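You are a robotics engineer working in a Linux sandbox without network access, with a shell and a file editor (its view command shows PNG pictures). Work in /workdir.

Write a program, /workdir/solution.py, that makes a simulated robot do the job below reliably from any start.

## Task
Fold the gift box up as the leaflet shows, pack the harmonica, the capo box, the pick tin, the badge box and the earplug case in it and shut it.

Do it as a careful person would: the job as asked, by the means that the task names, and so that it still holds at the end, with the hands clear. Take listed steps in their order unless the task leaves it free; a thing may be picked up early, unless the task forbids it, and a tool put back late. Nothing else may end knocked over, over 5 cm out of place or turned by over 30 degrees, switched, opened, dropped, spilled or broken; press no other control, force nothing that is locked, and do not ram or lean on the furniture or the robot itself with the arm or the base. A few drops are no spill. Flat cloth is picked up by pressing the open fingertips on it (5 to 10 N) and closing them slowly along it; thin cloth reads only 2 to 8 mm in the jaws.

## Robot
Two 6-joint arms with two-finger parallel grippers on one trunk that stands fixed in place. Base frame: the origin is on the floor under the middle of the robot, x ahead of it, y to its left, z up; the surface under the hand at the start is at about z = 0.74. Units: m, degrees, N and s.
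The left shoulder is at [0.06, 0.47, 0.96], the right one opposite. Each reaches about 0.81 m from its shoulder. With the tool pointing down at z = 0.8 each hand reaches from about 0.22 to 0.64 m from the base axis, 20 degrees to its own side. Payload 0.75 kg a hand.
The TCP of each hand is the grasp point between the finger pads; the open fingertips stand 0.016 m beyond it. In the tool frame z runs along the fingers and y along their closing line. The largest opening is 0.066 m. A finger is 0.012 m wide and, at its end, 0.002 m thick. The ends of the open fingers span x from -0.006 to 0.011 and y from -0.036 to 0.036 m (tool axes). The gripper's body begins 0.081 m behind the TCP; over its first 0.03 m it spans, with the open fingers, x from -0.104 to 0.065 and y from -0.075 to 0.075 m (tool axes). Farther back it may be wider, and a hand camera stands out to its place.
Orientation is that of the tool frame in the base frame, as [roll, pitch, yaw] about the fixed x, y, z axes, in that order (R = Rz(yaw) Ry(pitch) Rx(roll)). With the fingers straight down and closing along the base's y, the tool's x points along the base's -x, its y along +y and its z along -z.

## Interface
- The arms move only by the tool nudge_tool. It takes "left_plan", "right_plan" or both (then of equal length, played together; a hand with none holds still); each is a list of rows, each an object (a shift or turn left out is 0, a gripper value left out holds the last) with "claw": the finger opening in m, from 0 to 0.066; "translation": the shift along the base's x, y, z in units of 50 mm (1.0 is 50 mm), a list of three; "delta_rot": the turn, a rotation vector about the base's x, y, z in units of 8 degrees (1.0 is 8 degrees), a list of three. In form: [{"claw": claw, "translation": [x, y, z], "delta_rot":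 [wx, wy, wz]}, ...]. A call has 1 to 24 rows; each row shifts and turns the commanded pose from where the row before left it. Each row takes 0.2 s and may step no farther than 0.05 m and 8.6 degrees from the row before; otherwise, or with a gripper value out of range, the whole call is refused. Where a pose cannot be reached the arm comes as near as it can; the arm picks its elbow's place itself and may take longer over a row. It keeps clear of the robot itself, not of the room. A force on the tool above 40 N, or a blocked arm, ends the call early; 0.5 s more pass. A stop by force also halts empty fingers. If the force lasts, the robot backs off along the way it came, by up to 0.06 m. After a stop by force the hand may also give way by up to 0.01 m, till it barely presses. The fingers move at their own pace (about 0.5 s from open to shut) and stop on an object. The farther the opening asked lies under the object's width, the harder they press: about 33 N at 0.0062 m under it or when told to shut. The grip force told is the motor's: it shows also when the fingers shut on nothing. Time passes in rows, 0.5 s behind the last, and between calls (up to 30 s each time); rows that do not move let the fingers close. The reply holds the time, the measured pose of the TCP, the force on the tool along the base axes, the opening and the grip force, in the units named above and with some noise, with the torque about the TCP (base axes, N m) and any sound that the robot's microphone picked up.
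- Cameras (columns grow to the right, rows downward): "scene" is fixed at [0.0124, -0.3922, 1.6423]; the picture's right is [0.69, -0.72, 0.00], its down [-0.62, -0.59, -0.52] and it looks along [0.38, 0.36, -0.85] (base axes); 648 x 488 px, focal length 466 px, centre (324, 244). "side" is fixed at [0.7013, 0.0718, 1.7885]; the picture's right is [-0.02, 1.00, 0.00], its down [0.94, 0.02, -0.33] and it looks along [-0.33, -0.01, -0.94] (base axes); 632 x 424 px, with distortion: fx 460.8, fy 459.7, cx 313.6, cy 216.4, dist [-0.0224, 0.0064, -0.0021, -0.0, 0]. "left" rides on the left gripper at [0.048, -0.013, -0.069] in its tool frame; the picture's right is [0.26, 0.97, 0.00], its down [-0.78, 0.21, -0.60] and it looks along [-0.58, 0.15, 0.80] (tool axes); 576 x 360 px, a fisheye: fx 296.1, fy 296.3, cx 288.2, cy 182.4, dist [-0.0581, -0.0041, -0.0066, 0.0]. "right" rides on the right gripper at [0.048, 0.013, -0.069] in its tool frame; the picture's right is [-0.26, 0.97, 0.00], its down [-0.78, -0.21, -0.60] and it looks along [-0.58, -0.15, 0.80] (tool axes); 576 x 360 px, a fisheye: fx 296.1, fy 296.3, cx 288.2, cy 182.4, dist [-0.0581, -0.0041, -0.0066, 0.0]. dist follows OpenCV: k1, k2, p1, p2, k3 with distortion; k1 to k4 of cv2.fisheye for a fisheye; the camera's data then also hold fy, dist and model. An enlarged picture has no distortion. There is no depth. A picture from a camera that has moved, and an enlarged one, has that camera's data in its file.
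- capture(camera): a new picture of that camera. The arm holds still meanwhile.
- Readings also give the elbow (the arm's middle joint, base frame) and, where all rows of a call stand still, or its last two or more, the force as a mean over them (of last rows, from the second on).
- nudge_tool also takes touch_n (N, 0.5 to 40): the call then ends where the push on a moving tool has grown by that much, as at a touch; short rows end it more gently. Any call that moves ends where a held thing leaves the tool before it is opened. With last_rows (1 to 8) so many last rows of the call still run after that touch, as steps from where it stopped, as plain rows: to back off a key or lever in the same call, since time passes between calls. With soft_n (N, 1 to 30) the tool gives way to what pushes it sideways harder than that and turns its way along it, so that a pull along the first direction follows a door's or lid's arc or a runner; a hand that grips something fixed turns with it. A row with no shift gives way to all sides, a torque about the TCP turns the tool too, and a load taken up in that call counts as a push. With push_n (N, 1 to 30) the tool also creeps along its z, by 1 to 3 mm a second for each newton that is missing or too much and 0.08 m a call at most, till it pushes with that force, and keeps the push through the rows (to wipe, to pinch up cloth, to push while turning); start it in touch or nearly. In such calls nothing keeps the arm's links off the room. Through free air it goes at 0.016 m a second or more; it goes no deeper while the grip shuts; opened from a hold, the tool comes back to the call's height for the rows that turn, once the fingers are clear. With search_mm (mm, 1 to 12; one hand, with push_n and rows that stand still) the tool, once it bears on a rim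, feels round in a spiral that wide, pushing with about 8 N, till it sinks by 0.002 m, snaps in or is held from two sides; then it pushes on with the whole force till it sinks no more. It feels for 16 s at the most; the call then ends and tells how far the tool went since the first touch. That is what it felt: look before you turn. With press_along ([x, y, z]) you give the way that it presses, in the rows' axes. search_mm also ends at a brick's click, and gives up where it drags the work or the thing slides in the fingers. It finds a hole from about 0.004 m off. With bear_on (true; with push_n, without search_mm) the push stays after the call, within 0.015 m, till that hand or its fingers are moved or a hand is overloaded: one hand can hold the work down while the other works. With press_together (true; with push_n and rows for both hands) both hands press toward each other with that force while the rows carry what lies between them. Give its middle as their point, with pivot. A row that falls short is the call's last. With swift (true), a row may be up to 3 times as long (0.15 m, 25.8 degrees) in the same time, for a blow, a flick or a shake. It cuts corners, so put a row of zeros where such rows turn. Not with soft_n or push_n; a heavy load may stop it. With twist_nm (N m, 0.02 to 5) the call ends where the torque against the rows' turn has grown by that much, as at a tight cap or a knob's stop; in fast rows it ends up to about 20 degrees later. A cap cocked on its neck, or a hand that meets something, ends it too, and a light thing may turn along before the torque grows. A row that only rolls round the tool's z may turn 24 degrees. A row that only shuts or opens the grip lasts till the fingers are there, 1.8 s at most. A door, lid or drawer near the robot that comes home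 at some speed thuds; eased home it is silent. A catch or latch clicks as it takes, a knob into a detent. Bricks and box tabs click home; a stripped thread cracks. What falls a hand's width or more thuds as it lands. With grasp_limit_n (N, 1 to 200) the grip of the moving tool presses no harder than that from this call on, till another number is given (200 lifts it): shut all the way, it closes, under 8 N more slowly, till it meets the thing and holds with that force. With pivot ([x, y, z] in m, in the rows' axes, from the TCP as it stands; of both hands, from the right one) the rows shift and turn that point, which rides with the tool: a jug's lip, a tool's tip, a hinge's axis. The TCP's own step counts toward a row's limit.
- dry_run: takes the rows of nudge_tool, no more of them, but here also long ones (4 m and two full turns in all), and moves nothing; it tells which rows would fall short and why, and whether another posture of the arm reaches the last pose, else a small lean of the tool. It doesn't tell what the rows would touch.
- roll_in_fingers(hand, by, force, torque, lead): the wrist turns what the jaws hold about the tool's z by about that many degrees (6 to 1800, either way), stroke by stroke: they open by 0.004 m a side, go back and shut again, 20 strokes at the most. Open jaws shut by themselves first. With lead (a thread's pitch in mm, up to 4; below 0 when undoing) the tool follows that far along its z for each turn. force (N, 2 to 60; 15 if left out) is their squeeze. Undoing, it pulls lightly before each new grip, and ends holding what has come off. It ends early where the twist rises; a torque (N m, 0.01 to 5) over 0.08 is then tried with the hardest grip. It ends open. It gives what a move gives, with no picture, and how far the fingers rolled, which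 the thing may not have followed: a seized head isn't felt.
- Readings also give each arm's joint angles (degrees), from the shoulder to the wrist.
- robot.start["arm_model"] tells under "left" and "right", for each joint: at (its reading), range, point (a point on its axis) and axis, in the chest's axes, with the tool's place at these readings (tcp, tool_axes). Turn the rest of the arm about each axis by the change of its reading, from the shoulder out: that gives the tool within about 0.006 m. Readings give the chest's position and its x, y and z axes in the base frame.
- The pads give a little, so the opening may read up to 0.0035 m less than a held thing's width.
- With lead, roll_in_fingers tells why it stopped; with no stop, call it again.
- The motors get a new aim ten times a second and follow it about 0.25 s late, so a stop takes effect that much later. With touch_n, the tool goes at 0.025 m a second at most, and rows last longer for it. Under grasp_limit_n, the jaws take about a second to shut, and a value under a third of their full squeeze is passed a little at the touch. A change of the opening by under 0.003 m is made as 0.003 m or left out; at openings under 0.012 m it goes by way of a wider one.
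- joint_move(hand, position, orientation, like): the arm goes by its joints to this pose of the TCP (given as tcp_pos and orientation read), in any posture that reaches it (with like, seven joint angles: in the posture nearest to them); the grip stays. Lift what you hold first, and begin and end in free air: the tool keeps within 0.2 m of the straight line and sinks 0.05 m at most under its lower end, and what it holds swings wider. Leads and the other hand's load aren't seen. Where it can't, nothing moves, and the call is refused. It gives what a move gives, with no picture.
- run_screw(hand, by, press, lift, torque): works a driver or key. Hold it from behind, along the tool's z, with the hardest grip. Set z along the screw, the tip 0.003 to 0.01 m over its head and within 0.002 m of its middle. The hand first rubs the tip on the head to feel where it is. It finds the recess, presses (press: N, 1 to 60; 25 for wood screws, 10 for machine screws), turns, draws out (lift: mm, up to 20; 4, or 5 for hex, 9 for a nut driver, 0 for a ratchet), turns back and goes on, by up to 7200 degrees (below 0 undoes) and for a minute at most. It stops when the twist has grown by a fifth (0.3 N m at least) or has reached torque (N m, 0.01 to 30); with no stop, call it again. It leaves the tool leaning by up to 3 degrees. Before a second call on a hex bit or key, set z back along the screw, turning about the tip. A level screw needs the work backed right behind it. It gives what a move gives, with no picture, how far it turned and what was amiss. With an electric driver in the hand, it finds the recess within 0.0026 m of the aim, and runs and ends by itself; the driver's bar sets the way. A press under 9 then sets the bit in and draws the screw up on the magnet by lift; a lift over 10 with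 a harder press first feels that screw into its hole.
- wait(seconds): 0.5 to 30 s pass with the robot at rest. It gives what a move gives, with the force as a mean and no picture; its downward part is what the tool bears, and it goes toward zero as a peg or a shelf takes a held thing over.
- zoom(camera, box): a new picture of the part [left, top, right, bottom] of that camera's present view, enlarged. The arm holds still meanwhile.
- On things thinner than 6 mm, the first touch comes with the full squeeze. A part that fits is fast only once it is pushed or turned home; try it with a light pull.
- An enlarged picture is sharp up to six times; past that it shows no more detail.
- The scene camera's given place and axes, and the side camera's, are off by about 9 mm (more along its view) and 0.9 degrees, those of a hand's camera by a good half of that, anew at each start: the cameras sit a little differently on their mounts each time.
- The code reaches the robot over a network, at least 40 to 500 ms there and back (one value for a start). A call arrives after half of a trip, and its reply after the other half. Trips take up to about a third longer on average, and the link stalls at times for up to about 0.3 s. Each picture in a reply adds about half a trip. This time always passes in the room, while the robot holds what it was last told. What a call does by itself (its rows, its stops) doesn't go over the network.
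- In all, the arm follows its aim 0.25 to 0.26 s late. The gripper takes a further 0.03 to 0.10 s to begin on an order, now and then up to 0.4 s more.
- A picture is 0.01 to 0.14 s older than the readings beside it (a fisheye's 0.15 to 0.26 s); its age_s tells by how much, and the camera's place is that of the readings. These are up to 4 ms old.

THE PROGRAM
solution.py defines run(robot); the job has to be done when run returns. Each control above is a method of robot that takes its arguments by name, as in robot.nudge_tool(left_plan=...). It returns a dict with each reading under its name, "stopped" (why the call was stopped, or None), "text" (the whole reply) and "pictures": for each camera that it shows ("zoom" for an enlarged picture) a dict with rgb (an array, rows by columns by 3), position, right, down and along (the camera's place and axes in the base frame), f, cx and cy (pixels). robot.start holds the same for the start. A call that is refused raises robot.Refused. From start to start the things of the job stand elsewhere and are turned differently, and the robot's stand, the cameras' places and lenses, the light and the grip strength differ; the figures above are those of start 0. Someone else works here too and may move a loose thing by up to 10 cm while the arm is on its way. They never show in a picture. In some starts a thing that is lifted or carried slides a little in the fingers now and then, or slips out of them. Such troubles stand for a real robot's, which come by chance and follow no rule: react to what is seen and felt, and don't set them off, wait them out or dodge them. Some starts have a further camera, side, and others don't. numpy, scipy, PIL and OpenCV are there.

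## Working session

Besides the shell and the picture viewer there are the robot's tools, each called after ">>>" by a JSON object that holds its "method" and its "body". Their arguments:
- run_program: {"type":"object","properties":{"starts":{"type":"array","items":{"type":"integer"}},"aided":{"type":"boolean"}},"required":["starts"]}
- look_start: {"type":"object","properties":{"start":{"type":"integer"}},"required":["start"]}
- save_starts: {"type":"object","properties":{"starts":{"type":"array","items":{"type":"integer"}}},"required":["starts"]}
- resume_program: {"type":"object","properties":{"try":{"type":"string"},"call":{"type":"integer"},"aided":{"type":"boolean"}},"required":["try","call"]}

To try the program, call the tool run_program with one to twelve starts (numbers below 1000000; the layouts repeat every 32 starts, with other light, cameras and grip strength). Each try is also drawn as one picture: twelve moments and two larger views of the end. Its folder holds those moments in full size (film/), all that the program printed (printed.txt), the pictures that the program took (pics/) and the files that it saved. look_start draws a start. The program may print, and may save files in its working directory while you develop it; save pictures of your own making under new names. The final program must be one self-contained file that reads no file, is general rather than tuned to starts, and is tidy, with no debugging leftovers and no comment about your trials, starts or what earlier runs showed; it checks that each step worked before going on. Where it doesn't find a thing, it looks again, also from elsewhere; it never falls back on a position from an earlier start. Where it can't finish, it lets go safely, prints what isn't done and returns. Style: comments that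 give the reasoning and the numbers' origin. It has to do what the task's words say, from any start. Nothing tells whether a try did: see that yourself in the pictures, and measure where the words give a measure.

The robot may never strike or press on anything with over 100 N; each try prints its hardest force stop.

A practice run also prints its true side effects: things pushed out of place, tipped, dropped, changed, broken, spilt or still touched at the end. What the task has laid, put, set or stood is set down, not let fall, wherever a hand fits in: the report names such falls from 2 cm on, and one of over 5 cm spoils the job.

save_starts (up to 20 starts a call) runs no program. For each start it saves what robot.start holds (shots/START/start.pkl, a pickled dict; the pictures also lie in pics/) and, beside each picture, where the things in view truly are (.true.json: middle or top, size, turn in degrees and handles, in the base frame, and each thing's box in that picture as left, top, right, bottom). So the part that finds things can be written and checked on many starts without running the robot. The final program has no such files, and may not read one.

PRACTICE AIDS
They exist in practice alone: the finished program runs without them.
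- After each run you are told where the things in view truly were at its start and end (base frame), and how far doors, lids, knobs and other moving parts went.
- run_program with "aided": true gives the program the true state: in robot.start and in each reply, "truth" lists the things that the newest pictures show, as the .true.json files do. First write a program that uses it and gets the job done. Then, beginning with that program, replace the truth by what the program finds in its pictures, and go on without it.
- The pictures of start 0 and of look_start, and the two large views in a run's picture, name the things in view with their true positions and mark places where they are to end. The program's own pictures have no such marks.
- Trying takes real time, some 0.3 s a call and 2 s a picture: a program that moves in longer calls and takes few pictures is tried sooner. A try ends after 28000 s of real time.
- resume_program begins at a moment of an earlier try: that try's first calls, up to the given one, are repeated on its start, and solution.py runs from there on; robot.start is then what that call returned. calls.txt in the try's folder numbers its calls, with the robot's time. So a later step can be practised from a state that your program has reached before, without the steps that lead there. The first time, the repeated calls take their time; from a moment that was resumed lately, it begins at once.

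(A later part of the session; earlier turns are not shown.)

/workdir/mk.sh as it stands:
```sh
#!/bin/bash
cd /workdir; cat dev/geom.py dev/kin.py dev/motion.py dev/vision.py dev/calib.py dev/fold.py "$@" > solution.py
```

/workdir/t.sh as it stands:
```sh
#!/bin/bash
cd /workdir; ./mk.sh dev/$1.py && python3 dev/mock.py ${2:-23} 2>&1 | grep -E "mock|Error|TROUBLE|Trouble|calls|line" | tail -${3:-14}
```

```bash
cd /workdir && cat dev/fold.py
```

```text
UP=np.array([0,0,1.])
def unit(v): v=np.asarray(v,float); return v/np.linalg.norm(v)
def cs(a): return np.cos(np.radians(a)),np.sin(np.radians(a))
def rest_after(angle): return 0.6*(angle-15)
class Job:
    def __init__(s,g,box):
        s.g=g; s.box=box
        s.front,s.rear=(g.R,g.L) if box.T[1,1]>0 else (g.L,g.R)
    def vec(s,v): return s.box.T[:3,:3]@np.asarray(v,float)
    def pt(s,p): return s.box.T[:3,3]+s.vec(p)/1e3
    def local(s,p): return app(inv(s.box.T),p)*1e3
    def hand(s,p,z,top,finger=None,gap=0):
        z=unit(s.vec(z)); x=-s.vec(top); x=unit(x-z*(x@z)); y=np.cross(z,x)
        side=0 if finger is None else np.sign(y@s.vec(finger))
        return pose(s.pt(p)-side*y*gap/2e3,np.array([x,y,z]).T)
    def say(s,a,tag):
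        g=s.g; b=g.truth.get('gift box',{}); e=a.now()[:3,3]-a.goal()[:3,3]
        print(g.n,tag,(e*1e3).round().astype(int),f'gap {a.gap*1e3:.1f}',b.get('centre'),b.get('yaw'),' '.join(f'{k}:{v:.0f}' for k,v in angles(g).items() if abs(v)>1))
    def route(s,a,T,height=0.12):
        here=a.goal(); z=TABLE+height
        def raised(T): return pose(UP*max(z-T[2,3],0))@T
        Q=a.line([raised(here)]) if here[2,3]<z-0.002 else []
        keep=a.aim
        try:
            if Q: a.aim=Q[-1]
            Q+=a.swing(raised(T)); a.aim=Q[-1]
            if T[2,3]<z-0.002: Q+=a.line([T])
        finally: a.aim=keep
        return Q
    def go(s,a,T,claw=None,height=0.12):
        if claw is not None and abs(a.gap-claw)>0.002: s.g.claw(a,claw)
        s.g.play({a:s.route(a,T,height)})
    def hold(s,a,p,z,top,force=16):
        g=s.g; p=np.array(p,float); s.go(a,s.hand(p+[0,0,12],z,top),claw=0)
        g.line(a,s.hand(p+[0,0,2],z,top),step=0.005,free=False); a.point=np.zeros(3); g.push(a,-force*UP)
    def let_go(s,a,rise=0.03):
        s.g.line(a,pose(UP*rise)@a.goal(),step=0.01,force=[0,0,0],free=False)
    def crease(s,a,name,H,out,length,top,inset=6.5,tilt=0,most=45,names=(),enough=None):
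        g=s.g; H=np.array(H,float); out=np.array(out,float); top=np.array(top,float); along=np.cross(UP,out); pin=H-out*inset+UP*2.5
        def at(lean,gap,z=0):
            c,n=cs(lean); d=out*n-UP*c; d=d*cs(tilt)[0]+along*cs(tilt)[1]
            y=out*c+UP*n; x=np.cross(y,d); x*=np.sign(x@top)
            return s.hand(pin+UP*(z+5*abs(cs(tilt)[1])),d,x,-out,gap)
        def move(*goals,claw=None,force=None,**kw):
            S=[]
            for lean,gap,step in goals:
                n=int(max(abs(lean-now[0])/step,abs(gap-now[1])/10))+1; S+=list(np.linspace(now,[lean,gap],n+1)[1:]); now[:]=lean,gap
            a.point=app(inv(at(lean,gap)),s.pt(pin)); Q=[a.aim]
            for l,w in S: Q+=[a.joints(at(l,w),Q[-1])]
            if any(q is None for q in Q): raise Trouble('crease out of reach')
            g.play({a:Q[1:]},{a:claw},False,{} if force is None else {a:force},**kw)
        def lean_now(): y=a.now()[:3,1]; return np.degrees(np.arcsin(y[2]*np.sign(y@s.vec(out))))
        level=-1.9; now=[level,66]; N=14
        def grip(): return g.last[a.h+'_grasp_force']
        def strokes_():
            g.line(a,at(level,66,7),step=0.006); a.point=app(inv(a.goal()),s.pt(pin)); g.line(a,at(level,66),step=0.004,free=False)
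            g.push(a,-N*UP); now[:]=level,66; s.say(a,f'down {lean_now():.1f}')
            for i in range(2):
                if abs(lean_now()-level)>0.35: move((now[0]+level-lean_now(),66,1)); s.say(a,f'level {lean_now():.1f}')
            for i in range(6):
                flat=s.box.ang[name]<8
                g.claw(a,0.04 if flat else 0,8); first=a.gap*1e3
                if MOCK: first=(58,50,45,3)[i]; g.claw(a,first/1e3)
                move((now[0],first,1)); second=a.gap*1e3
                if second>6: move((18,second,1.5 if flat else 3),(29 if flat else 45,second,2 if flat else 3))
                s.say(a,f'pinch {first:.1f} {second:.1f} lean')
                if a.gap<0.0012 or flat and a.gap<0.043: return False
                if a.gap<0.02 and not enough:
                    if a.gap>0.005: move((15,3,5),force=-5*UP)
                    g.claw(a,0.003 if MOCK else 0,16); move((most,3,4),force=-8*UP); s.say(a,'clamp'); move((-10,3,6),force=-3*UP); s.box.ang[name]=70; return True
                s.box.ang[name]=11 if flat else 27 if i<2 else 38
                if a.gap<0.03: move((10,a.gap*1e3,5),force=-3*UP)
                else: g.push(a,-3*UP,2)
                move((level,66,5),claw=0.066)
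                if enough and s.box.ang[name]>=enough: return True
                g.push(a,-N*UP,2)
        for attempt in range(4):
            s.go(a,at(level,66,28),claw=0.066); relocate(g,s.box,a,names=[*names,name][:len(names)+(attempt>0)])
            try: clamped=strokes_()
            except Trouble: clamped=False
            g.line(a,pose(UP*0.008)@a.goal(),step=0.003,force=[0,0,0],claw=min(a.gap+0.025,0.066) if 0.0012<a.gap<0.038 else None,free=False); s.let_go(a,0.07); s.say(a,'raised')
            if clamped: return
        raise Trouble(name+' will not come up')
    def ear(s,a,end,sx,z,top,last=140,r=45):
        """sweeps an ear round its crease with the shut fingertips; end -1 is the front"""
        g=s.g
        def at(t,up=0,x=0): c,n=cs(t); return s.hand((sx*(95-r*n+x),end*(73.3+r*c),30+up),z,top)
        s.go(a,at(0,x=45),claw=0)
        for t0,t1 in ((0,60),(70,last)):
            g.line(a,*[at(t) for t in np.r_[t0:t1:12,t1]],step=0.012,free=False); s.say(a,f'ear {t1}')
        g.line(a,*[at(t) for t in np.r_[last-15:75:-20]],at(70,x=12),at(70,50,12),step=0.02,free=False); s.say(a,'ear free')
        s.box.ang[('front','back')[end>0]+' ear'+'-+'[sx>0]]=76
    def roll(s,a,top):
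        g=s.g; start=s.box.ang['inner']
        def tip(f,t,i,d=36):
            F=Box(np.eye(4),{'front':f,'top':t,'inner':i}).frames()['inner']; p=lambda d:app(F,[0,-0.1364-d/1e3,0])*1e3
            c,n=cs(70); return p(52)-(52-d)*np.array([0,-c,n]) if f+t+i<70 else p(d)
        def at(p,lean,gap): c,n=cs(lean); return s.hand(p,(0,n,-c),top,(0,c,n),gap)
        p=tip(0,0,start); s.go(a,at(p+[0,-16,0],45,0),claw=0)
        for K in ([(0,0,start),(8,8,42),(20,15,44)],[(33,18,44),(45,22,44),(58,26,44),(70,30,44)]):
            g.line(a,*[at(tip(*k),45,0) for k in K],step=0.007,free=False); s.say(a,f'roll {K[-1]}')
        for k in ((80,35,45),(87,41,47),(90,50,52),(90,58,58),(90,66,66),(90,74,74),(90,82,82),(90,90,90)):
            p=tip(*k); lean=min(45,np.degrees(np.arctan2(p[2]-20,p[1]+78))); lean=min(lean,(180-k[1]-k[2])/2+3)
            gap=np.clip((p[1]+78+(90-k[0])*0.6)/cs(lean)[0],0,66)
            g.line(a,at(p,lean,gap),step=0.005,turn=3,claw=gap/1e3,free=False); s.say(a,f'roll {k} {lean:.0f} {gap:.0f}')
```

```bash
cd /workdir && cat dev/geom.py dev/kin.py dev/motion.py
```

```text
import numpy as np, cv2
from scipy.spatial.transform import Rotation as Rot
from scipy.optimize import least_squares
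from scipy import ndimage
TABLE=0.74; THICK=0.003
def rpy(o): return Rot.from_euler('xyz',o,degrees=True).as_matrix()
def rv(v): return cv2.Rodrigues(np.radians(np.asarray(v,float)))[0]
def rvec(R): return np.degrees(Rot.from_matrix(R).as_rotvec())
def pose(p=(0,0,0),R=None):
    T=np.eye(4); T[:3,3]=p
    if R is not None: T[:3,:3]=R
    return T
def inv(T): return pose(-T[:3,:3].T@T[:3,3],T[:3,:3].T)
def app(T,P): return np.asarray(P)@T[:3,:3].T+T[:3,3]
def about(p,v): R=rv(v); return pose(np.asarray(p)-R@p,R)
def mirror(P): return [(-x,y) for x,y in P[::-1]]
def both(P): return P+mirror(P)
_side=[(96.5,-74),(149.6,-74),(149.6,74),(96.5,74)]
_earb=[(100,73.3),(147.8,73.3),(147.8,113.6),(137.7,133.3),(100,133.3)]
_earf=[(x,-y) for x,y in _earb[::-1]]
_wing=[(91.8,136.5),(94,136.6),(101,138.3),(110,143.8),(119.3,154),(128,167.5),(137.2,185.4),(137.2,248.6),(91.8,266.9)]
_tab=[(37.6,-191.3),(68.6,-191.3),(71.3,-188.2),(35,-188.2)]
PANELS={ # name: parent, pivot, axis, outline (mm, counter-clockwise)
 'base':(None,None,None,both([(96.5,-76.5),(96.5,76.5)])),
 'side+':('base',(96.5,0),(0,-1),_side),'side-':('base',(-96.5,0),(0,1),mirror(_side)),
 'front ear+':('side+',(0,-73.3),(-1,0),_earf),'front ear-':('side-',(0,-73.3),(-1,0),mirror(_earf)),
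 'back ear+':('side+',(0,73.3),(1,0),_earb),'back ear-':('side-',(0,73.3),(1,0),mirror(_earb)),
 'front':('base',(0,-76.5),(-1,0),both([(98.2,-131),(98.2,-76.5)])),
 'top':('front',(0,-129.5),(-1,0),both([(94,-136.4),(94,-129.5)])),
 'inner':('top',(0,-136.4),(-1,0),both([(90.7,-188.2),(94,-136.4)])),
 'tab+':('inner',(0,0),(1,0),_tab),'tab-':('inner',(0,0),(1,0),mirror(_tab)),
 'back':('base',(0,76.5),(1,0),both([(96.7,76.5),(96.7,130.3)])),
 'lid':('back',(0,129.6),(1,0),both([(93,129.6),(93,273.6)])),
 'wing+':('lid',(91.8,0),(0,-1),_wing),'wing-':('lid',(-91.8,0),(0,1),mirror(_wing)),
 'flap':('lid',(0,272.7),(1,0),both([(87.5,272.7),(75.7,318)])),
}
class Cam:
    def __init__(s,c):
        s.T=pose(c['position'],Rot.from_matrix(np.array([c['right'],c['down'],c['along']]).T).as_matrix())
        s.f=np.array([c['f'],c.get('fy',c['f'])]); s.c=np.array([c['cx'],c['cy']]); s.k=np.array(c.get('dist',np.zeros(5)),float); s.fish=c.get('model')=='fisheye'
        s.rgb=c.get('rgb')
    def px(s,Q):
        Q=np.asarray(Q,float); k=s.k
        if s.fish:
            r=np.hypot(Q[...,0],Q[...,1])+1e-12; t=np.minimum(np.arctan2(r,Q[...,2]),1.35); t2=t*t
            m=Q[...,:2]*(t*(1+t2*(k[0]+t2*(k[1]+t2*(k[2]+t2*k[3]))))/r)[...,None]
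        else:
            m=Q[...,:2]/np.maximum(Q[...,2:],1e-3); x,y=m[...,0],m[...,1]; r2=np.minimum(x*x+y*y,2); g=1+r2*(k[0]+r2*(k[1]+r2*k[4]))
            m=np.stack([x*g+2*k[2]*x*y+k[3]*(r2+2*x*x),y*g+k[2]*(r2+2*y*y)+2*k[3]*x*y],-1)
        return m*s.f+s.c
    def project(s,P,T=None): return s.px(app(inv(s.T if T is None else T),P))
    def ray(s,uv):
        uv=np.asarray(uv,float); m=(uv-s.c)/s.f; k=s.k
        if s.fish:
            d=np.linalg.norm(m,axis=-1)+1e-12; t=d.copy()
            for _ in range(12):
                t2=t*t; t=np.minimum(d/(1+t2*(k[0]+t2*(k[1]+t2*(k[2]+t2*k[3])))),1.35)
            return np.concatenate([m*(np.sin(t)/d)[...,None],np.cos(t)[...,None]],-1)
        Q=np.concatenate([m,np.ones_like(m[...,:1])],-1)
        for _ in range(6): Q[...,:2]+=(uv-s.px(Q))/s.f
        return Q/np.linalg.norm(Q,axis=-1,keepdims=True)
def rz(a): c,s=np.cos(a),np.sin(a); return np.array([[c,-s,0],[s,c,0],[0,0,1]])
def ry(a): c,s=np.cos(a),np.sin(a); return np.array([[c,0,s],[0,1,0],[-s,0,c]])
L1=np.hypot(0.06,0.3); BEND=np.arctan2(0.06,0.3); L2=0.3; L3=0.1997
SH={'left':np.array([0.06,0.47,0.96]),'right':np.array([0.06,-0.47,0.96])}
SG={'left':np.array([-1,1,1,-1,1,-1.]),'right':np.ones(6)}
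def fk(h,q,full=False):
    a=np.radians(q*SG[h]); W=rz(a[0]); E=SH[h]+W@ry(a[1]+BEND)[:,2]*L1; F=W@ry(a[1]+a[2]); C=E+F[:,2]*L2
    R4=F@rz(a[3]); R=R4@ry(a[4])@rz(a[5]); T=pose(C+R[:,2]*L3,R)
    if full: return T,np.array([[0,0,1],W[:,1],W[:,1],F[:,2],R4[:,1],R[:,2]])*SG[h][:,None],np.array([SH[h],SH[h],E,C,C,C])
    return T
def ik(h,T,near=None):
    C=T[:3,3]-T[:3,2]*L3-SH[h]; d=np.linalg.norm(C)
    if d>L1+L2-1e-4: return None
    a0=np.arctan2(C[1],C[0]); up=np.arccos(C[2]/d)-np.arccos((L1*L1+d*d-L2*L2)/(2*L1*d))
    a1=up-BEND; a2=np.pi-np.arccos((L1*L1+L2*L2-d*d)/(2*L1*L2))+BEND
    M=(rz(a0)@ry(a1+a2)).T@T[:3,:3]
    q=np.degrees([a0,a1,a2,np.arctan2(M[1,2],M[0,2]),np.arccos(np.clip(M[2,2],-1,1)),np.arctan2(M[2,1],-M[2,0])])*SG[h]
    if near is not None:
        alt=q*[1,1,1,1,-1,1]+[0,0,0,180,0,180]
        q,alt=[near+(c-near+180)%360-180 for c in (q,alt)]
        if abs(alt-near).sum()<abs(q-near).sum(): q=alt
    return q
def gravity(h,q):
    T,ax,pt=fk(h,q,True)
    masses=[(1,0.79,pt[1]+(pt[2]-pt[1])*0.7),(2,0.32,pt[2]+(pt[4]-pt[2])*0.35),(3,0.41,pt[2]+(pt[4]-pt[2])*0.85),(4,0.12,app(T,[0,0,-0.155])),(5,0.85,app(T,[-0.02,0,-0.1]))]
    return np.array([sum(ax[j]@np.cross(c-pt[j],[0,0,-9.81*m]) for k,m,c in masses if k>=j) for j in range(6)])
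import pickle
np.set_printoptions(precision=2,suppress=True,linewidth=200)
LOG=[]; STATES={}; MOCK=False
DOWN=np.diag([-1.,1,-1]); TIP=0.016
QLO=np.array([-170,-100,4,-170,-100,-170.]); QHI=np.array([170,67,175,170,121,170.])
SAG=np.array([0,0.17,0.08,0.9,0.5,0]); PLAY=np.array([0.21,1.1,0.54,0.12,0.37,0.26])
GIVE=np.array([0.33,0.17,0.17,0.7,0.7,3.0])
class Trouble(Exception): pass
def tool(az,tilt,spin=0):
    return rv([0,0,az])@rv([0,-tilt,0])@DOWN@rv([0,0,spin])
def blend(A,B,t): return pose(A[:3,3]*(1-t)+B[:3,3]*t,rv(rvec(B[:3,:3]@A[:3,:3].T)*t)@A[:3,:3])
def apart(A,B): return np.linalg.norm(A[:3,3]-B[:3,3]),np.linalg.norm(rvec(B[:3,:3]@A[:3,:3].T))
class Arm:
    def __init__(s,h,r):
        s.h=h; s.zero=np.zeros(6); s.tool=pose([0,0,TIP]); s.read(r)
        s.qc=s.q-SAG*gravity(h,s.q); s.cmd=fk(h,s.qc); s.aim=s.q.copy(); s.way=np.zeros(6)
        s.lag=np.stack([np.zeros(6),SAG,-PLAY],1); s.cov=np.array([np.diag([.3,.3*g,.3*f])**2 for g,f in zip(SAG,PLAY)]); s.residue=(np.zeros(6),)*3; s.force=np.zeros(3); s.point=np.zeros(3)
        s.mount=inv(s.now())@Cam(r['pictures'][h]).T if h in r['pictures'] else None
    def read(s,r):
        h=s.h; j=np.delete(r[h+'_joint angles'],2); s.H=pose(r[h+'_tcp_pos'],rpy(r[h+'_orientation']))
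        q=ik(h,s.H,j); s.q=j if q is None or abs(q-j).max()>0.6 else q
        s.gap=r[h+'_finger_gap']; s.F=np.array(r[h+'_contact_force']); s.M=np.array(r.get(h+'_torque',[0,0,0]))
    def resync(s): s.cmd=s.H; s.qc=s.q.copy(); s.aim=s.q.copy(); s.force=np.zeros(3)
    def at(s,q): return fk(s.h,q+s.zero)@s.tool
    def now(s): return s.at(s.q)
    def goal(s): return s.at(s.aim)
    def joints(s,T,near=None):
        q=ik(s.h,T@inv(s.tool),None if near is None else near+s.zero)
        if q is None: return None
        q=q-s.zero
        return q if (q>QLO).all() and (q<QHI).all() else None
    def line(s,goals,step=0.03,turn=7):
        Q=[]; T=s.goal(); q=s.aim
        for G in goals:
            d,a=apart(T,G); n=max(1,int(np.ceil(max(d/step,a/turn)-1e-6)))
            for i in range(n):
                q=s.joints(blend(T,G,(i+1)/n),q)
                if q is None: raise Trouble(f'{s.h} hand cannot reach {G[:3,3]}')
                Q.append(q)
            T=G
        return Q
    def swing(s,G,step=0.04):
        q=s.joints(G)
        if q is None: raise Trouble(f'{s.h} hand cannot reach {G[:3,3]}')
        P=[s.at(s.aim+(q-s.aim)*t) for t in np.linspace(0,1,9)]
        n=int(np.ceil(8*max(max(apart(a,b)[0]/step,apart(a,b)[1]/7.5) for a,b in zip(P,P[1:]))+1e-6)); n=max(n,int(abs(q-s.aim).max()/12)+1)
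        return [s.aim+(q-s.aim)*(i+1)/n for i in range(n)]
    def feats(s,q): return np.stack([np.ones(6),gravity(s.h,q),s.way],1)
    def order(s,q,f):
        s.way=np.clip(s.way+(q-s.aim)/0.12,-1,1); s.aim=q
        if f[2]<-5: s.way[1]=1
        _,ax,pt=fk(s.h,q,True); load=(ax*np.cross(app(s.at(q),s.point)-pt,f)).sum(1)
        left,way,where=s.residue; near=np.exp(-((q-where)[:3]**2).sum()/15**2-((q-where)[3:]**2).sum()/50**2)
        return q-(s.lag*s.feats(q)).sum(1)-left*near*np.clip(way*s.way,0,1)+GIVE*load
    def learn(s):
        X=s.feats(s.q); e=s.q-s.qc-(s.lag*X).sum(1)
        for j in range(6):
            s.cov[j][0,0]+=0.01**2
            k=s.cov[j]@X[j]/(X[j]@s.cov[j]@X[j]+0.25**2); s.lag[j]+=k*e[j]; s.cov[j]-=np.outer(k,X[j]@s.cov[j])
        s.residue=s.q-s.qc-(s.lag*X).sum(1),s.way.copy(),s.q.copy()
class Rig:
    def __init__(s,robot):
        s.robot=robot; s.n=0; s.last=robot.start; s.arm={h:Arm(h,robot.start) for h in ('left','right')}
        s.L,s.R=s.arm['left'],s.arm['right']; s.truth={}; s.note(robot.start)
    def mark(s):
        b=s.__dict__.get('box'); STATES[s.n]=pickle.dumps(dict(n=s.n,arms={h:a.__dict__ for h,a in s.arm.items()},truth=s.truth,T=b and b.T,ang=b and b.ang,more=s.__dict__.get('more',{})))
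    def note(s,r):
        for t in r.get('truth',[]): s.truth[t['name']]=dict(t,n=s.n)
    def call(s,name,**kw):
        r=getattr(s.robot,name)(**kw); s.n+=1; s.note(r)
        if 'left_tcp_pos' in r:
            s.last=r
            for a in s.arm.values(): a.read(r)
        odd=[l for l in r['text'].split('\n') if l and not l.startswith(('left_','right_','time','chest','taken','left joints','right joints')) and 'times; it has' not in l]
        if odd or r.get('stopped'): print(s.n,'!!',[l[:110] for l in odd if 'stops so far' not in l])
        LOG.append((s.n,name,{h:(a.q,a.qc,a.aim,a.way,a.F,a.gap,a.now(),a.M,r.get('time')) for h,a in s.arm.items()},r.get('truth')))
        return r
    def play(s,paths,claw={},free=True,force={},**kw):
        s.mark(); n=max(len(Q) for Q in paths.values()); plans={a:[] for a in paths}
        for i in range(n):
            nxt={}
            for a,Q in paths.items():
                t=(i+1)*len(Q)/n; k=int(np.ceil(t-1e-9))-1
                if i==0: a.first=a.aim; a.f0=a.force; a.force=np.array(force.get(a,a.force),float)
                prev=Q[k-1] if k else a.first
                a.qc=a.order(prev+(Q[k]-prev)*(t-k),a.f0+(a.force-a.f0)*(i+1)/n); nxt[a]=fk(a.h,a.qc)
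            m=int(np.ceil(max(max(apart(a.cmd,T)[0]/0.049,apart(a.cmd,T)[1]/8.4,1e-3) for a,T in nxt.items())))
            for a,T in nxt.items():
                row={'translation':((T-a.cmd)[:3,3]/0.05/m).tolist(),'delta_rot':(rvec(T[:3,:3]@a.cmd[:3,:3].T)/8/m).tolist()}
                c=claw.get(a)
                if c is not None: row['claw']=float(c[i] if np.ndim(c) else c)
                plans[a]+=[row]*m; a.cmd=T
        n=len(next(iter(plans.values())))
        for i in range(0,n,24):
            r=s.call('nudge_tool',**{a.h+'_plan':p[i:i+24] for a,p in plans.items()},**kw)
            if r['stopped'] or 'out of reach' in r['text']:
                for a in paths: a.resync()
                raise Trouble(r['stopped'] or 'out of reach')
        if free:
            for a in paths:
                if not a.force.any(): a.learn()
        return r
    def line(s,a,*goals,step=0.03,turn=7,claw=None,free=True,force=None,**kw): return s.play({a:a.line(goals,step,turn)},{a:claw},free,{} if force is None else {a:force},**kw)
    def push(s,a,f,rows=3): return s.play({a:[a.aim]*rows},free=False,force={a:f})
    def swing(s,a,G,claw=None): return s.play({a:a.swing(G)},{a:claw})
    def settle(s,a,tol=0.0015,tries=2):
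        for i in range(tries):
            if apart(a.now(),a.goal())[0]<tol: break
            e=a.aim-a.q; a.way=np.where(abs(e)>0.15,np.sign(e),a.way); s.play({a:[a.aim]})
    def claw(s,a,w,limit=200): s.mark(); return s.call('nudge_tool',**{a.h+'_plan':[{'claw':w}]},grasp_limit_n=limit)
    def snap(s,name): return Cam(s.call('capture',camera=name)['pictures'][name])
    def zoom(s,name,box): return Cam(s.call('zoom',camera=name,box=[int(v) for v in box])['pictures']['zoom'])
    def show(s,a,tag=''):
        T=a.now(); print(s.n,tag,a.h,'tip',T[:3,3]*1e3,'err',(T-a.goal())[:3,3]*1e3,'dq',a.q-a.aim,'F',a.F,'gap',a.gap)
```

```bash
cd /workdir && cat dev/vision.py dev/calib.py
```

```text
def _prism(outline):
    V=np.array(outline)/1e3; D=np.roll(V,-1,0)-V; L=np.linalg.norm(D,axis=1); N=np.c_[D[:,1],-D[:,0],0*L]/L[:,None]
    planes=np.r_[np.c_[N,(N[:,:2]*V).sum(1)],[[0,0,1,THICK],[0,0,-1,0]]]
    S=[np.r_[v+d*t/l,0,n] for v,d,l,n in zip(V,D,L,N) if l>0.006 for t in np.linspace(0.002,l-0.002,max(2,int(l/0.004)))]
    return planes,np.array(S)
PRISMS={n:_prism(p[3]) for n,p in PANELS.items()}
NAMES=list(PANELS)
class Box:
    def __init__(s,T,ang=None): s.T=T; s.ang=dict.fromkeys(PANELS,0.0); s.ang.update(ang or {})
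    def but(s,ang): return Box(s.T,{**s.ang,**ang})
    def frames(s):
        F={'base':s.T}
        for n,(parent,p,a,_) in PANELS.items():
            if parent: F[n]=F[parent]@about([p[0]/1e3,p[1]/1e3,THICK/2],np.r_[a,0]*s.ang[n]) if s.ang[n] else F[parent]
        return F
    def at(s,x,y,z=0,panel='base'): return app(s.T if panel=='base' else s.frames()[panel],np.array([x,y,z])/1e3)
    def hits(s,o,D):
        out=[]
        for n,F in s.frames().items():
            P=PRISMS[n][0]; N=P[:,:3]@F[:3,:3].T; room=P[:,3]-N@(o-F[:3,3]); k=D@N.T; k[abs(k)<1e-9]=1e-9; t=room/k
            a=np.where(k<0,t,0).max(1); b=np.where(k>0,t,9).min(1); out.append(np.where(a<b,a,np.inf))
        return np.array(out)
    def outline(s,cam,T):
        """points of the silhouette: panel index, place in the flat blank, pixel, outward normal in the picture"""
        K=[];P=[];W=[];A=[];O=[]
        for i,(n,F) in enumerate(s.frames().items()):
            S=PRISMS[n][1]; c=app(inv(F),T[:3,3]); rim=((c-S[:,:3])*S[:,3:]).sum(1)>0
            for z,face in ((THICK,c[2]>THICK),(0,c[2]<0)):
                E=S[rim!=face]; p=E[:,:3]+[0,0,z]; K+=[i]*len(p); P.append(p); W.append(app(F,p))
                A.append(np.cross([0,0,1],E[:,3:])@F[:3,:3].T); O.append((E[:,3:]+[0,0,1 if z else -1])@F[:3,:3].T)
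        K=np.array(K); P,W,A,O=map(np.concatenate,(P,W,A,O))
        u=cam.project(W,T); t=cam.project(W+A*1e-4,T)-u; n=np.c_[t[:,1],-t[:,0]]; n/=np.linalg.norm(n,axis=1,keepdims=True)+1e-12
        n*=np.sign(((cam.project(W+O*1e-4,T)-u)*n).sum(1))[:,None]
        h,w=cam.rgb.shape[:2]; ok=(u>3).all(1)&(u<[w-4,h-4]).all(1)&((W-T[:3,3])@T[:3,2]>0.02)
        K,P,u,n=K[ok],P[ok],u[ok],n[ok]; ok=np.ones(len(K),bool)
        for d in (1,5): ok&=np.isinf(s.hits(T[:3,3],cam.ray(u+n*d)@T[:3,:3].T)).all(0)
        return K[ok],P[ok],u[ok],n[ok]
    def place(s,K,P):
        F=np.array(list(s.frames().values()))[K]; return np.einsum('nij,nj->ni',F[:,:3,:3],P)+F[:,:3,3]
def layers(cam):
    if not hasattr(cam,'lay'):
        im=cv2.GaussianBlur(cam.rgb.astype('f'),(0,0),0.8); R,G,B=im.transpose(2,0,1)
        red=(G<0.55*R)&(B<0.65*R)&(R>35); light=(G>0.64*R)&(G>0.45*np.percentile(G,90))
        cam.lay=np.dstack([G,red,light,R]).astype('f')
    return cam.lay
def profiles(cam,u,n,reach):
    s=np.arange(-reach,reach+0.1,0.5); S=(u[:,None]+s[None,:,None]*n[:,None]).astype('f')
    return s,cv2.remap(layers(cam),S[...,0],S[...,1],cv2.INTER_LINEAR)
def peak(score,s):
    k=np.clip(score.argmax(1),1,score.shape[1]-2); i=np.arange(len(k)); a,b,c=score[i,k-1],score[i,k],score[i,k+1]
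    return s[k]+np.clip(0.25*(a-c)/np.minimum(a-2*b+c,-1e-6),-.25,.25),(b>=a)&(b>=c)&(b>4)
def card_edges(cam,u,n,reach):
    s,p=profiles(cam,u,n,reach+5); g,red,light=p[...,0],p[...,1],p[...,2]
    off,ok=peak((g[:,11:-9]-g[:,9:-11])*(np.maximum(red[:,:-20],red[:,4:-16])>0.5)*(light[:,16:-4]>0.5),s[10:-10])
    return u+off[:,None]*n,ok
def camera_from_blank(cam,box,T0,reaches=(45,30,16,8,4,3)):
    T=T0; hub=app(T0,[0,0,0.1])
    def moved(x): return pose(x[:3])@about(hub,x[3:])@T0
    x=np.zeros(6)
    for reach in reaches:
        K,P,u,n=box.outline(cam,T)
        if len(K)<30: return None
        m,ok=card_edges(cam,u,n,reach)
        if ok.sum()<30: return None
        W=box.place(K,P)[ok]; m,n=m[ok],n[ok]
        r=least_squares(lambda x:np.r_[((cam.project(W,moved(x))-m)*n).sum(1)/max(reach/6,0.5),x[:3]/0.03,x[3:]/7],x,loss='cauchy',x_scale=[1e-3]*3+[.3]*3,xtol=1e-4)
        x=r.x; T=moved(x)
    e=abs(r.fun[:-6])*0.5
    return T,hub,np.linalg.inv(r.jac.T@r.jac),(e<0.7).sum(),(e<0.7).mean()
def finger_outline(gap):
    P=[];D=[];C=[]
    for s in (1,-1):
        def pt(xs,outer,d): return np.array([5+0.18*d if xs>0 else -5-0.376*d,s*(gap*500-0.2+(1.95+0.47*d if outer else 0.106*d)),-d])/1e3
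        for a,b,k in ((pt(1,1,1),pt(1,1,25),16),(pt(1,0,0)-[.001,0,0],pt(-1,0,0)+[.001,0,0],12),(pt(-1,0,1),pt(-1,0,30),16)):
            P+=list(np.linspace(a,b,k)); D+=[(b-a)*0.01]*k; C+=[[0,s*(gap/2+0.003),-0.012]]*k
    return np.array(P),np.array(D),np.array(C)
def camera_from_fingers(cams,gap,M0):
    P,D,C=finger_outline(gap); x=np.zeros(6)
    def moved(x): return pose(x[:3])@about(M0[:3,3],x[3:])@M0
    cam=cams[0]; best=Cam.__new__(Cam); best.__dict__.update({k:v for k,v in cam.__dict__.items() if k!='lay'})
    best.rgb=np.mean([c.rgb for c in cams],0)
    for reach in (35,25,15,8,4,3):
        M=moved(x); u=cam.project(P,M); t=cam.project(P+D,M)-u; n=np.c_[t[:,1],-t[:,0]]; n/=np.linalg.norm(n,axis=1,keepdims=True)
        n*=np.sign(((u-cam.project(C,M))*n).sum(1))[:,None]
        s,p=profiles(best,u,n,reach+1); g=p[...,3]; off,ok=peak(g[:,2:]-g[:,:-2],s[1:-1]); m=u+off[:,None]*n
        r=least_squares(lambda x:np.r_[((cam.project(P,moved(x))-m)*n).sum(1)[ok]/max(reach/6,0.5),x[:3]/0.01,x[3:]/(0.5 if reach<10 else 0.05)],x,loss='cauchy',x_scale=[1e-3]*3+[.3]*3); x=r.x
    return moved(x),x,(abs(r.fun[:-6])<1.5).sum()/len(P)
def calibrate(shots,box,arms):
    """shots: (arm, q, camera in the blank's frame, hub, covariance)"""
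    def unpack(x):
        B=pose([x[0]/1e3,x[1]/1e3,x[2]/1e3])@about(box.T[:3,3],[0,0,x[3]])@box.T
        return B,{a:(np.r_[x[4+11*i:9+11*i],0],pose(x[9+11*i:12+11*i]/1e3)@a.given@pose(R=rv(x[12+11*i:15+11*i]))) for i,a in enumerate(arms)}
    W=[np.linalg.cholesky(np.linalg.inv(c+np.diag([0.0005]*3+[0.12]*3)**2)).T for *_,c in shots]
    def errs(x):
        B,m=unpack(x); out=[]
        for a,q,C,hub,_ in shots:
            E=box.T@inv(B)@fk(a.h,q+m[a][0])@m[a][1]@inv(C); out.append(np.r_[app(E,hub)-hub,rvec(E[:3,:3])])
        return np.array(out)
    sd=np.r_[15,15,1,2,np.tile([3]*5+[12]*3+[3]*3,len(arms))]
    r=least_squares(lambda x:np.r_[np.ravel([w@e for w,e in zip(W,errs(x))])/2,x/sd/2],np.zeros(len(sd)),loss='soft_l1')
    return *unpack(r.x),errs(r.x),r.x

def refit(box,views,names=(),reaches=(24,12,6,3),sd=(8,8,3),sda=12,anchor=None):
    """views: (cam, its pose). Moves the blank on the table and turns the named creases till its outline lies on the pictures' edges."""
    n0=3+len(names)
    def moved(x): return Box(pose([x[0]/1e3,x[1]/1e3,0])@about(box.T[:3,3],[0,0,x[2]])@box.T,{**box.ang,**{n:box.ang[n]+d for n,d in zip(names,x[3:])}})
    def eye(x,i): e=x[n0+6*i:n0+6*i+6]; return views[i][1]@pose(e[:3]/1e3,rv(e[3:]))
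    prior=np.r_[sd,[sda]*len(names),[0.7,0.7,0.7,0.25,0.25,0.25]*len(views)]; x=np.zeros(len(prior))
    for reach in reaches:
        b=moved(x); seen=[]
        for i,(cam,_) in enumerate(views):
            K,P,u,n=b.outline(cam,eye(x,i))
            if len(K):
                m,ok=card_edges(cam,u,n,reach); seen.append((cam,i,K[ok],P[ok],m[ok],n[ok]))
        def res(x):
            b=moved(x); e=np.concatenate([((cam.project(b.place(K,P),eye(x,i))-m)*n).sum(1)/max(reach/6,0.7) for cam,i,K,P,m,n in seen]+[[]])
            return np.r_[np.sign(e)*np.sqrt(np.log1p(e*e)),x/prior]
        r=least_squares(res,x,xtol=1e-4,ftol=1e-4,x_scale=prior); x=r.x
    e=abs(r.fun[:-len(x)])
    b=moved(x)
    if anchor is not None:
        p=app(views[0][1]@inv(eye(x,0)),anchor)-anchor; b.T=pose([p[0],p[1],0])@b.T
    return b,x[:n0],np.sqrt(np.diag(np.linalg.inv(r.jac.T@r.jac)))[:n0],int((e<1.25).sum()),len(e)
SGN={'left':1,'right':-1}
def park(a): return pose([0.27,0.40*SGN[a.h],0.98],tool(-18*SGN[a.h],0))
def azim(a,p): return np.degrees(np.arctan2(p[1]-SH[a.h][1],p[0]-SH[a.h][0]))
def box_from_truth(g):
    t=g.truth['gift box']; return Box(pose([*t['centre'][:2],TABLE],rv([0,0,t['yaw']])))
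def calibration(g,box):
    shots=[]; pics={a:[] for a in g.arm.values()}
    g.play({a:a.swing(park(a)) for a in pics},{a:0.066 for a in pics})
    for a in pics:
        s=SGN[a.h]; mid=box.at(0,65)
        for dx,dy,z,lean,side,spin in ((-0.03,0.22,0.93,0,0,0),(-0.05,0.10,0.86,10,0,-70),(0.03,0.12,0.82,15,0,80),(-0.02,0.10,0.82,15,25,20),(-0.08,0.04,0.82,15,-25,-20),(-0.12,0.16,0.80,-8,0,10),(0.0,0.08,0.86,25,0,-120)):
            p=np.r_[mid[:2]+[dx,dy*s],z]; az=azim(a,p)
            for more in range(0,40,5):
                T=pose(p,rv([0,0,az])@rv([side*s,0,0])@tool(0,lean+more,spin*s))
                if a.joints(T) is not None: break
            g.swing(a,T); g.call('wait',seconds=0.5); cam=g.snap(a.h); pics[a].append(cam)
            a.given=inv(a.H)@cam.T
            f=camera_from_blank(cam,box,cam.T)
            if f: print(a.h,more,f[3],round(f[4],2),np.sqrt(np.diag(f[2])[:3])*1e3,(f[0]-cam.T)[:3,3]*1e3)
            if f and f[3]>50 and f[4]>0.8: shots.append((a,a.q,f[0],f[1],f[2]))
        g.swing(a,park(a))
    B,m,e,x=calibrate(shots,box,list(pics)); print(x[:4],x[4:15],x[15:]); print((e*([1e3]*3+[1]*3)).std(0))
    box.T=B
    for a in pics:
        M,x,good=camera_from_fingers(pics[a],a.gap,pose([-0.004,0,-TIP])@a.given); print('fingers',x*([1e3]*3+[1]*3),good)
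        a.zero=m[a][0]; a.mount=M; a.tool=m[a][1]@inv(M); print(a.tool[:3,3]*1e3,rvec(a.tool[:3,:3]))
    print('box',B[:3,3]*1e3,rvec(B[:3,:3]))
def checkpoint(g,name,**more):
    pickle.dump(dict(n=g.n,arms={h:a.__dict__ for h,a in g.arm.items()},truth=g.truth,**more),open(f'{name}.pkl','wb')); print('checkpoint',name,g.n)
def restore(robot,path,n=None):
    d=pickle.load(open(path,'rb'))
    if n is not None: d=pickle.loads(d[n])
    g=Rig(robot); g.box=Box(d['T'],d.get('ang')); g.more=d.get('more',{}); g.n=d['n']; g.truth=d['truth']
    g.cams={c:Cam(p) for c,p in pickle.load(open('/workdir/shots/%d/start.pkl'%(int(path.split('start')[1].split('/')[0])),'rb'))['pictures'].items()}
    for h,a in g.arm.items():
        a.__dict__.update(d['arms'][h])
        if type(robot).__name__=='Mock': robot.n0=g.n; robot.gap[h]=a.gap; robot.cmd[h]=a.cmd; robot.q[h]=a.q; robot.s[h]=a.q-SAG*gravity(h,a.q)
    return g,d
def angles(g): return {n[9:].replace('right ','+').replace('left ','-'):t['now'] for n,t in g.truth.items() if 'now' in t and t['n']==g.n}
def peek(g,p,size=0.3,name='scene'):
    cam=Cam(g.robot.start['pictures'][name]) if not hasattr(g,'cams') else g.cams[name]
    u=cam.project(p); r=max(size/2/np.linalg.norm(p-cam.T[:3,3])*cam.f[0],40); h,w=cam.rgb.shape[:2]
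    u=np.clip(u,[r,r*.7],[w-r,h-r*.7]); return g.zoom(name,[u[0]-r,u[1]-r*.7,u[0]+r,u[1]+r*.7])
def axes(z,y):
    z=np.array(z,float); z/=np.linalg.norm(z); y=np.array(y,float); y-=z*(y@z); y/=np.linalg.norm(y); return np.array([np.cross(y,z),y,z]).T
def put(p,R,at=(0,0,0)): return pose(np.asarray(p)-R@np.array(at),R)
def rep(g,a,tag):
    b=g.truth['gift box']; T=a.now()
    print(g.n,tag,'err',((T-a.goal())[:3,3]*1e3).round(1),b['centre'],b['yaw'],' '.join(f'{k}:{v:.0f}' for k,v in angles(g).items() if abs(v)>0.5))

def view(g,a):
    g.mark(); g.call('wait',seconds=0.5); a.force.any() or a.learn(); cam=g.snap(a.h); return cam,a.now()@a.mount
def relocate(g,box,*arms,names=(),**kw):
    if MOCK: return [view(g,a) for a in arms]
    b,x,sd,good,n=refit(box,[view(g,a) for a in arms],names,anchor=arms[0].now()[:3,3],**kw); t=g.truth.get('gift box')
    print(g.n,'relocate',x[:3].round(1),'sd',sd[:3].round(1),good,n,'off truth',(b.T[:2,3]*1e3-np.array(t['centre'][:2])*1e3).round(1),round(np.degrees(np.arctan2(-b.T[0,1],b.T[1,1]))-t['yaw'],1),{k:round(b.ang[k]) for k in names})
    if good>25: box.T=b.T; box.ang=b.ang
def session(robot,run_,n,body):
    g,d=restore(robot,f'/workdir/runs/{run_}/'+('states.pkl' if isinstance(n,int) else n+'.pkl'),n if isinstance(n,int) else None); j=Job(g,g.box)
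    try: body(g,j,g.box,j.front,j.rear)
    except Trouble as e: print('TROUBLE',e)
    finally: g.mark(); print('last call',g.n); pickle.dump(LOG,open('log.pkl','wb')); pickle.dump(STATES,open('states.pkl','wb'))
```

```bash
cd /workdir && cat dev/mock.py dev/shape.py; cat dev/e14.py; ls runs | tail; cat tmp/lg.py tmp/lf.py
```

```text
"""Kinematic stand-in for the robot: python3 dev/mock.py START  (runs solution.py)"""
import sys,pickle,runpy,json,glob,os,numpy as np
exec(open('/workdir/dev/geom.py').read()+open('/workdir/dev/kin.py').read()+open('/workdir/dev/shape.py').read())
SAG=np.array([0,0.17,0.08,0.9,0.5,0]); PLAY=np.array([0.21,1.1,0.54,0.12,0.37,0.26])
class Mock:
    class Refused(Exception): pass
    def __init__(s,n):
        s.start=pickle.load(open(f'/workdir/shots/{n}/start.pkl','rb')); T={}
        for f in glob.glob(f'/workdir/shots/{n}/pics/*.true.json'):
            for t in json.load(open(f))['things']: T[t['name']]=t
        s.start['truth']=list(T.values()); s.q={};s.cmd={};s.s={};s.gap={};s.t=0;s.n=0
        for h in ('left','right'):
            q=np.delete(s.start[h+'_joint angles'],2); s.q[h]=q; s.s[h]=q-SAG*gravity(h,q); s.cmd[h]=fk(h,s.s[h]); s.gap[h]=0.066
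    def reply(s):
        s.n+=1; r={'stopped':None,'text':'','pictures':{},'time':s.t}
        for h,q in s.q.items():
            T=fk(h,q); r.update({h+'_tcp_pos':T[:3,3].tolist(),h+'_orientation':Rot.from_matrix(T[:3,:3]).as_euler('xyz',degrees=True).tolist(),h+'_joint angles':np.insert(q,2,0).tolist(),h+'_finger_gap':s.gap[h],h+'_contact_force':[0,0,0],h+'_grasp_force':0,h+'_mean force':[0,0,0]})
        return r
    def nudge_tool(s,left_plan=None,right_plan=None,**kw):
        worst={}
        for i in range(len(left_plan or right_plan)):
          for h,P in (('left',left_plan),('right',right_plan)):
            for row in (P or [])[i:i+1]:
                t=np.array(row.get('translation',[0,0,0]))*0.05; w=np.array(row.get('delta_rot',[0,0,0]))*8
                assert np.linalg.norm(t)<=0.05 and np.linalg.norm(w)<=8.6 and len(P)<=24
                C=s.cmd[h]=pose(s.cmd[h][:3,3]+t,rv(w)@s.cmd[h][:3,:3]); qc=ik(h,C,s.q[h])
                assert qc is not None
                s.s[h]=np.clip(s.s[h],qc-PLAY,qc+PLAY); s.q[h]=s.s[h]+SAG*gravity(h,s.q[h]); s.gap[h]=row.get('claw',s.gap[h])
          for k,v in {**clearances(s.q,s.gap),**s.boxgaps()}.items():
              if v<0.015: worst[k]=min(worst.get(k,99),round(v*1e3))
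          for h,q in s.q.items():
              if abs(q[4])<12: worst[h+' q5']=round(q[4])
              if q[2]<30: worst[h+' q3']=round(q[2])
        if worst: print('   ## mock call',s.n+1+getattr(s,'n0',0),worst)
        s.t+=0.5+0.2*len(left_plan or right_plan); return s.reply()
    def boxgaps(s):
        G=s.G; out={}
        if not G.get('STATES'): return out
        d=pickle.loads(G['STATES'][max(G['STATES'])])
        if d['T'] is None: return out
        for n,F in G['Box'](d['T'],d['ang']).frames().items():
            P=G['PRISMS'][n][0]
            if abs(F[2,2])>0.999 and F[2,3]<0.745: continue
            for h in s.q:
                for a,(A,r) in arm_parts(h,s.q[h],s.gap[h]).items():
                    if a not in ('finger','upper'): out[f'{h[0]}{a}-{n}']=(app(inv(F),A)@P[:,:3].T-P[:,3]).max(1).min()-r+0.005
        return out
    def wait(s,seconds): s.t+=seconds; return s.reply()
    def capture(s,camera): s.n+=1; return {'text':'','stopped':None,'pictures':{camera:s.start['pictures'][camera]}}
    def zoom(s,camera,box): s.n+=1; return {'text':'','stopped':None,'pictures':{'zoom':s.start['pictures'][camera]}}
if __name__=='__main__':
    m=Mock(int(sys.argv[1])); G={}; exec(compile(open('/workdir/solution.py').read(),'solution.py','exec'),G); run=G['run']; m.G=run.__globals__; m.G['MOCK']=True; os.chdir('/workdir/tmp'); run(m); print('calls',m.n,'time',m.t)
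from scipy.spatial import cKDTree
def _box(x0,x1,y0,y1,z0,z1,d=8):
    G=np.stack(np.meshgrid(*[np.linspace(a,b,int((b-a)/d)+2) for a,b in ((x0,x1),(y0,y1),(z0,z1))]),-1).reshape(-1,3)
    return G[(G==[x0,y0,z0]).any(1)|(G==[x1,y1,z1]).any(1)]/1e3
BODY={'bar':_box(-22,22,-75,75,-111,-81),'d405':_box(-104,-20,-22,22,-135,-88),'fish':_box(20,65,-30,30,-100,-62),'motor':_box(-35,35,-35,35,-170,-111)}
def finger_pts(gap):
    P=[]
    for s in (1,-1):
        for d in np.arange(0,97,4.):
            e=min(d,55)
            for x in np.linspace(-5-0.376*e,5+0.18*min(d,70),5):
                for y in (0.106*e,1.9+0.47*e): P.append([x+3.4,s*(gap*500+y),16-d])
    return np.array(P)/1e3
def arm_parts(h,q,gap):
    T,ax,pt=fk(h,q,True); parts={k:(app(T,v),0) for k,v in BODY.items()}; parts['finger']=(app(T,finger_pts(gap)),0)
    parts['wrist']=(np.linspace(pt[4],app(T,[0,0,-0.17]),4),0.035); parts['forearm']=(np.linspace(pt[2],pt[4],30),0.03); parts['upper']=(np.linspace(pt[1],pt[2],30),0.04)
    return parts
def clearances(q,gap):
    P={h:arm_parts(h,q[h],gap[h]) for h in q}; out={}
    for a,(A,ra) in P['left'].items():
        t=cKDTree(A)
        for b,(B,rb) in P['right'].items():
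            if np.linalg.norm(A.mean(0)-B.mean(0))<0.33: out[f'L{a}-R{b}']=t.query(B,distance_upper_bound=0.12)[0].min()-ra-rb
    for h in P:
        for a,(A,r) in P[h].items():
            if a!='upper': out[f'{h[0]}{a}-platform']=np.hypot(np.maximum(A[:,0]-0.17,0),np.maximum(A[:,2]-0.835,0)).min()-r
            if a!='finger': out[f'{h[0]}{a}-table']=A[:,2].min()-r-0.743
            out[f'{h[0]}{a}-leaflet']=(0.60-A[:,0]+np.maximum(A[:,2]-0.74,0)*0.2+10*(abs(A[:,1])>0.3)+10*(A[:,2]>0.98)).min()-r
    return out
def body(g,j,box,F,B):
    a=F; out=np.array([1.,0,0]); pin=np.array([90,-40,2.5]); tilt=8; along=np.cross(UP,out)
    def at(lean,gap,z=0):
        c,n=cs(lean); d=out*n-UP*c; d=d*cs(tilt)[0]+along*cs(tilt)[1]; y=out*c+UP*n; x=np.cross(y,d); x*=np.sign(x[1])
        return j.hand(pin+UP*(z+0.7),d,x,-out,gap)
    def rep(tag):
        T=a.now(); sg=np.sign(T[:3,1]@j.vec(out)); A,B=[j.local(app(T,[0,k*sg*a.gap/2,0])) for k in (-1,1)]; th=angles(g).get('+side',0)
        print(g.n,tag,f'gap {a.gap*1e3:.1f} grip {g.last["right_grasp_force"]:.1f} A',A.round(1),'B',B.round(1),'F',a.F.round(),g.truth['gift box']['centre'],th,f'edge-B {1.5+53.1*cs(th)[1]+1.5*cs(th)[0]-B[2]:.1f}')
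    for S,N in ((8,14),(5,14)):
        lean=-1.9
        j.go(a,at(lean,66,28),claw=0.066,height=0.06); relocate(g,box,a,names=['side-'])
        g.line(a,at(lean,66,7),step=0.006); a.point=app(inv(a.goal()),j.pt(pin)); g.line(a,at(lean,66),step=0.004,free=False)
        g.push(a,-N*UP); rep(f'down {S} {N}'); g.claw(a,0.04,S); w=a.gap*1e3; rep('pinch')
        for l in (-1.9,1,4,7,7,7,10,13,16):
            g.line(a,at(l,w),free=False); rep(l)
            if a.gap<0.05: break
        j.let_go(a,0.02); g.claw(a,0.066)
def run(robot): session(robot,'029_start23',85,body)
024_start23
025_start23
026_start23
027_start23
028_start23
029_start23
030_start23
031_start23
032_start23
033_start23
import pickle,sys,numpy as np
exec(open('/workdir/dev/geom.py').read())
np.set_printoptions(precision=1,suppress=True,linewidth=200)
L=pickle.load(open(f'/workdir/runs/{sys.argv[1]}/log.pkl','rb')); h=sys.argv[2]
for n,name,A,tr in L:
    if n in eval(sys.argv[3]):
        q,qc,aim,way,F,gap,T,M,t=A[h]
        print(n,name[:5],f'gap {gap*1e3:.1f}','tips',(app(T,[0,gap/2,0])-[0,0,.74])*1e3,(app(T,[0,-gap/2,0])-[0,0,.74])*1e3,'lean %.1f'%np.degrees(np.arcsin(T[2,1])),'dq',q-aim,'q5 %.0f'%q[4])
import pickle,sys,numpy as np
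np.set_printoptions(precision=1,suppress=True,linewidth=200)
L=pickle.load(open(f'/workdir/runs/{sys.argv[1]}/log.pkl','rb'))
for n,name,A,tr in L:
    if n in eval(sys.argv[3]):
        q,qc,aim,way,F,gap,T,M,t=A[sys.argv[2]]; print(n,round(t or 0,1),'way',way,'q-qc',(q-qc),F,M)
```

```bash
cd /workdir && ./t.sh e13
```

```text
   ## mock call 74 {'rbar-platform': 13}
   ## mock call 75 {'rbar-platform': 13}
   ## mock call 76 {'rbar-platform': 13}
   ## mock call 79 {'rbar-table': 14}
   ## mock call 80 {'rbar-table': 6}
   ## mock call 104 {'rbar-table': 6}
   ## mock call 105 {'rbar-table': 7}
   ## mock call 111 {'rbar-table': 5}
   ## mock call 112 {'rbar-table': 5}
   ## mock call 117 {'rfish-side+': 12, 'rfish-front ear+': 9}
   ## mock call 119 {'rbar-table': 3, 'rfish-table': 14}
   ## mock call 120 {'rbar-table': 7, 'rfish-table': 15}
   ## mock call 162 {'rd405-leaflet': 4}
calls 131 time 192.20000000000013
```

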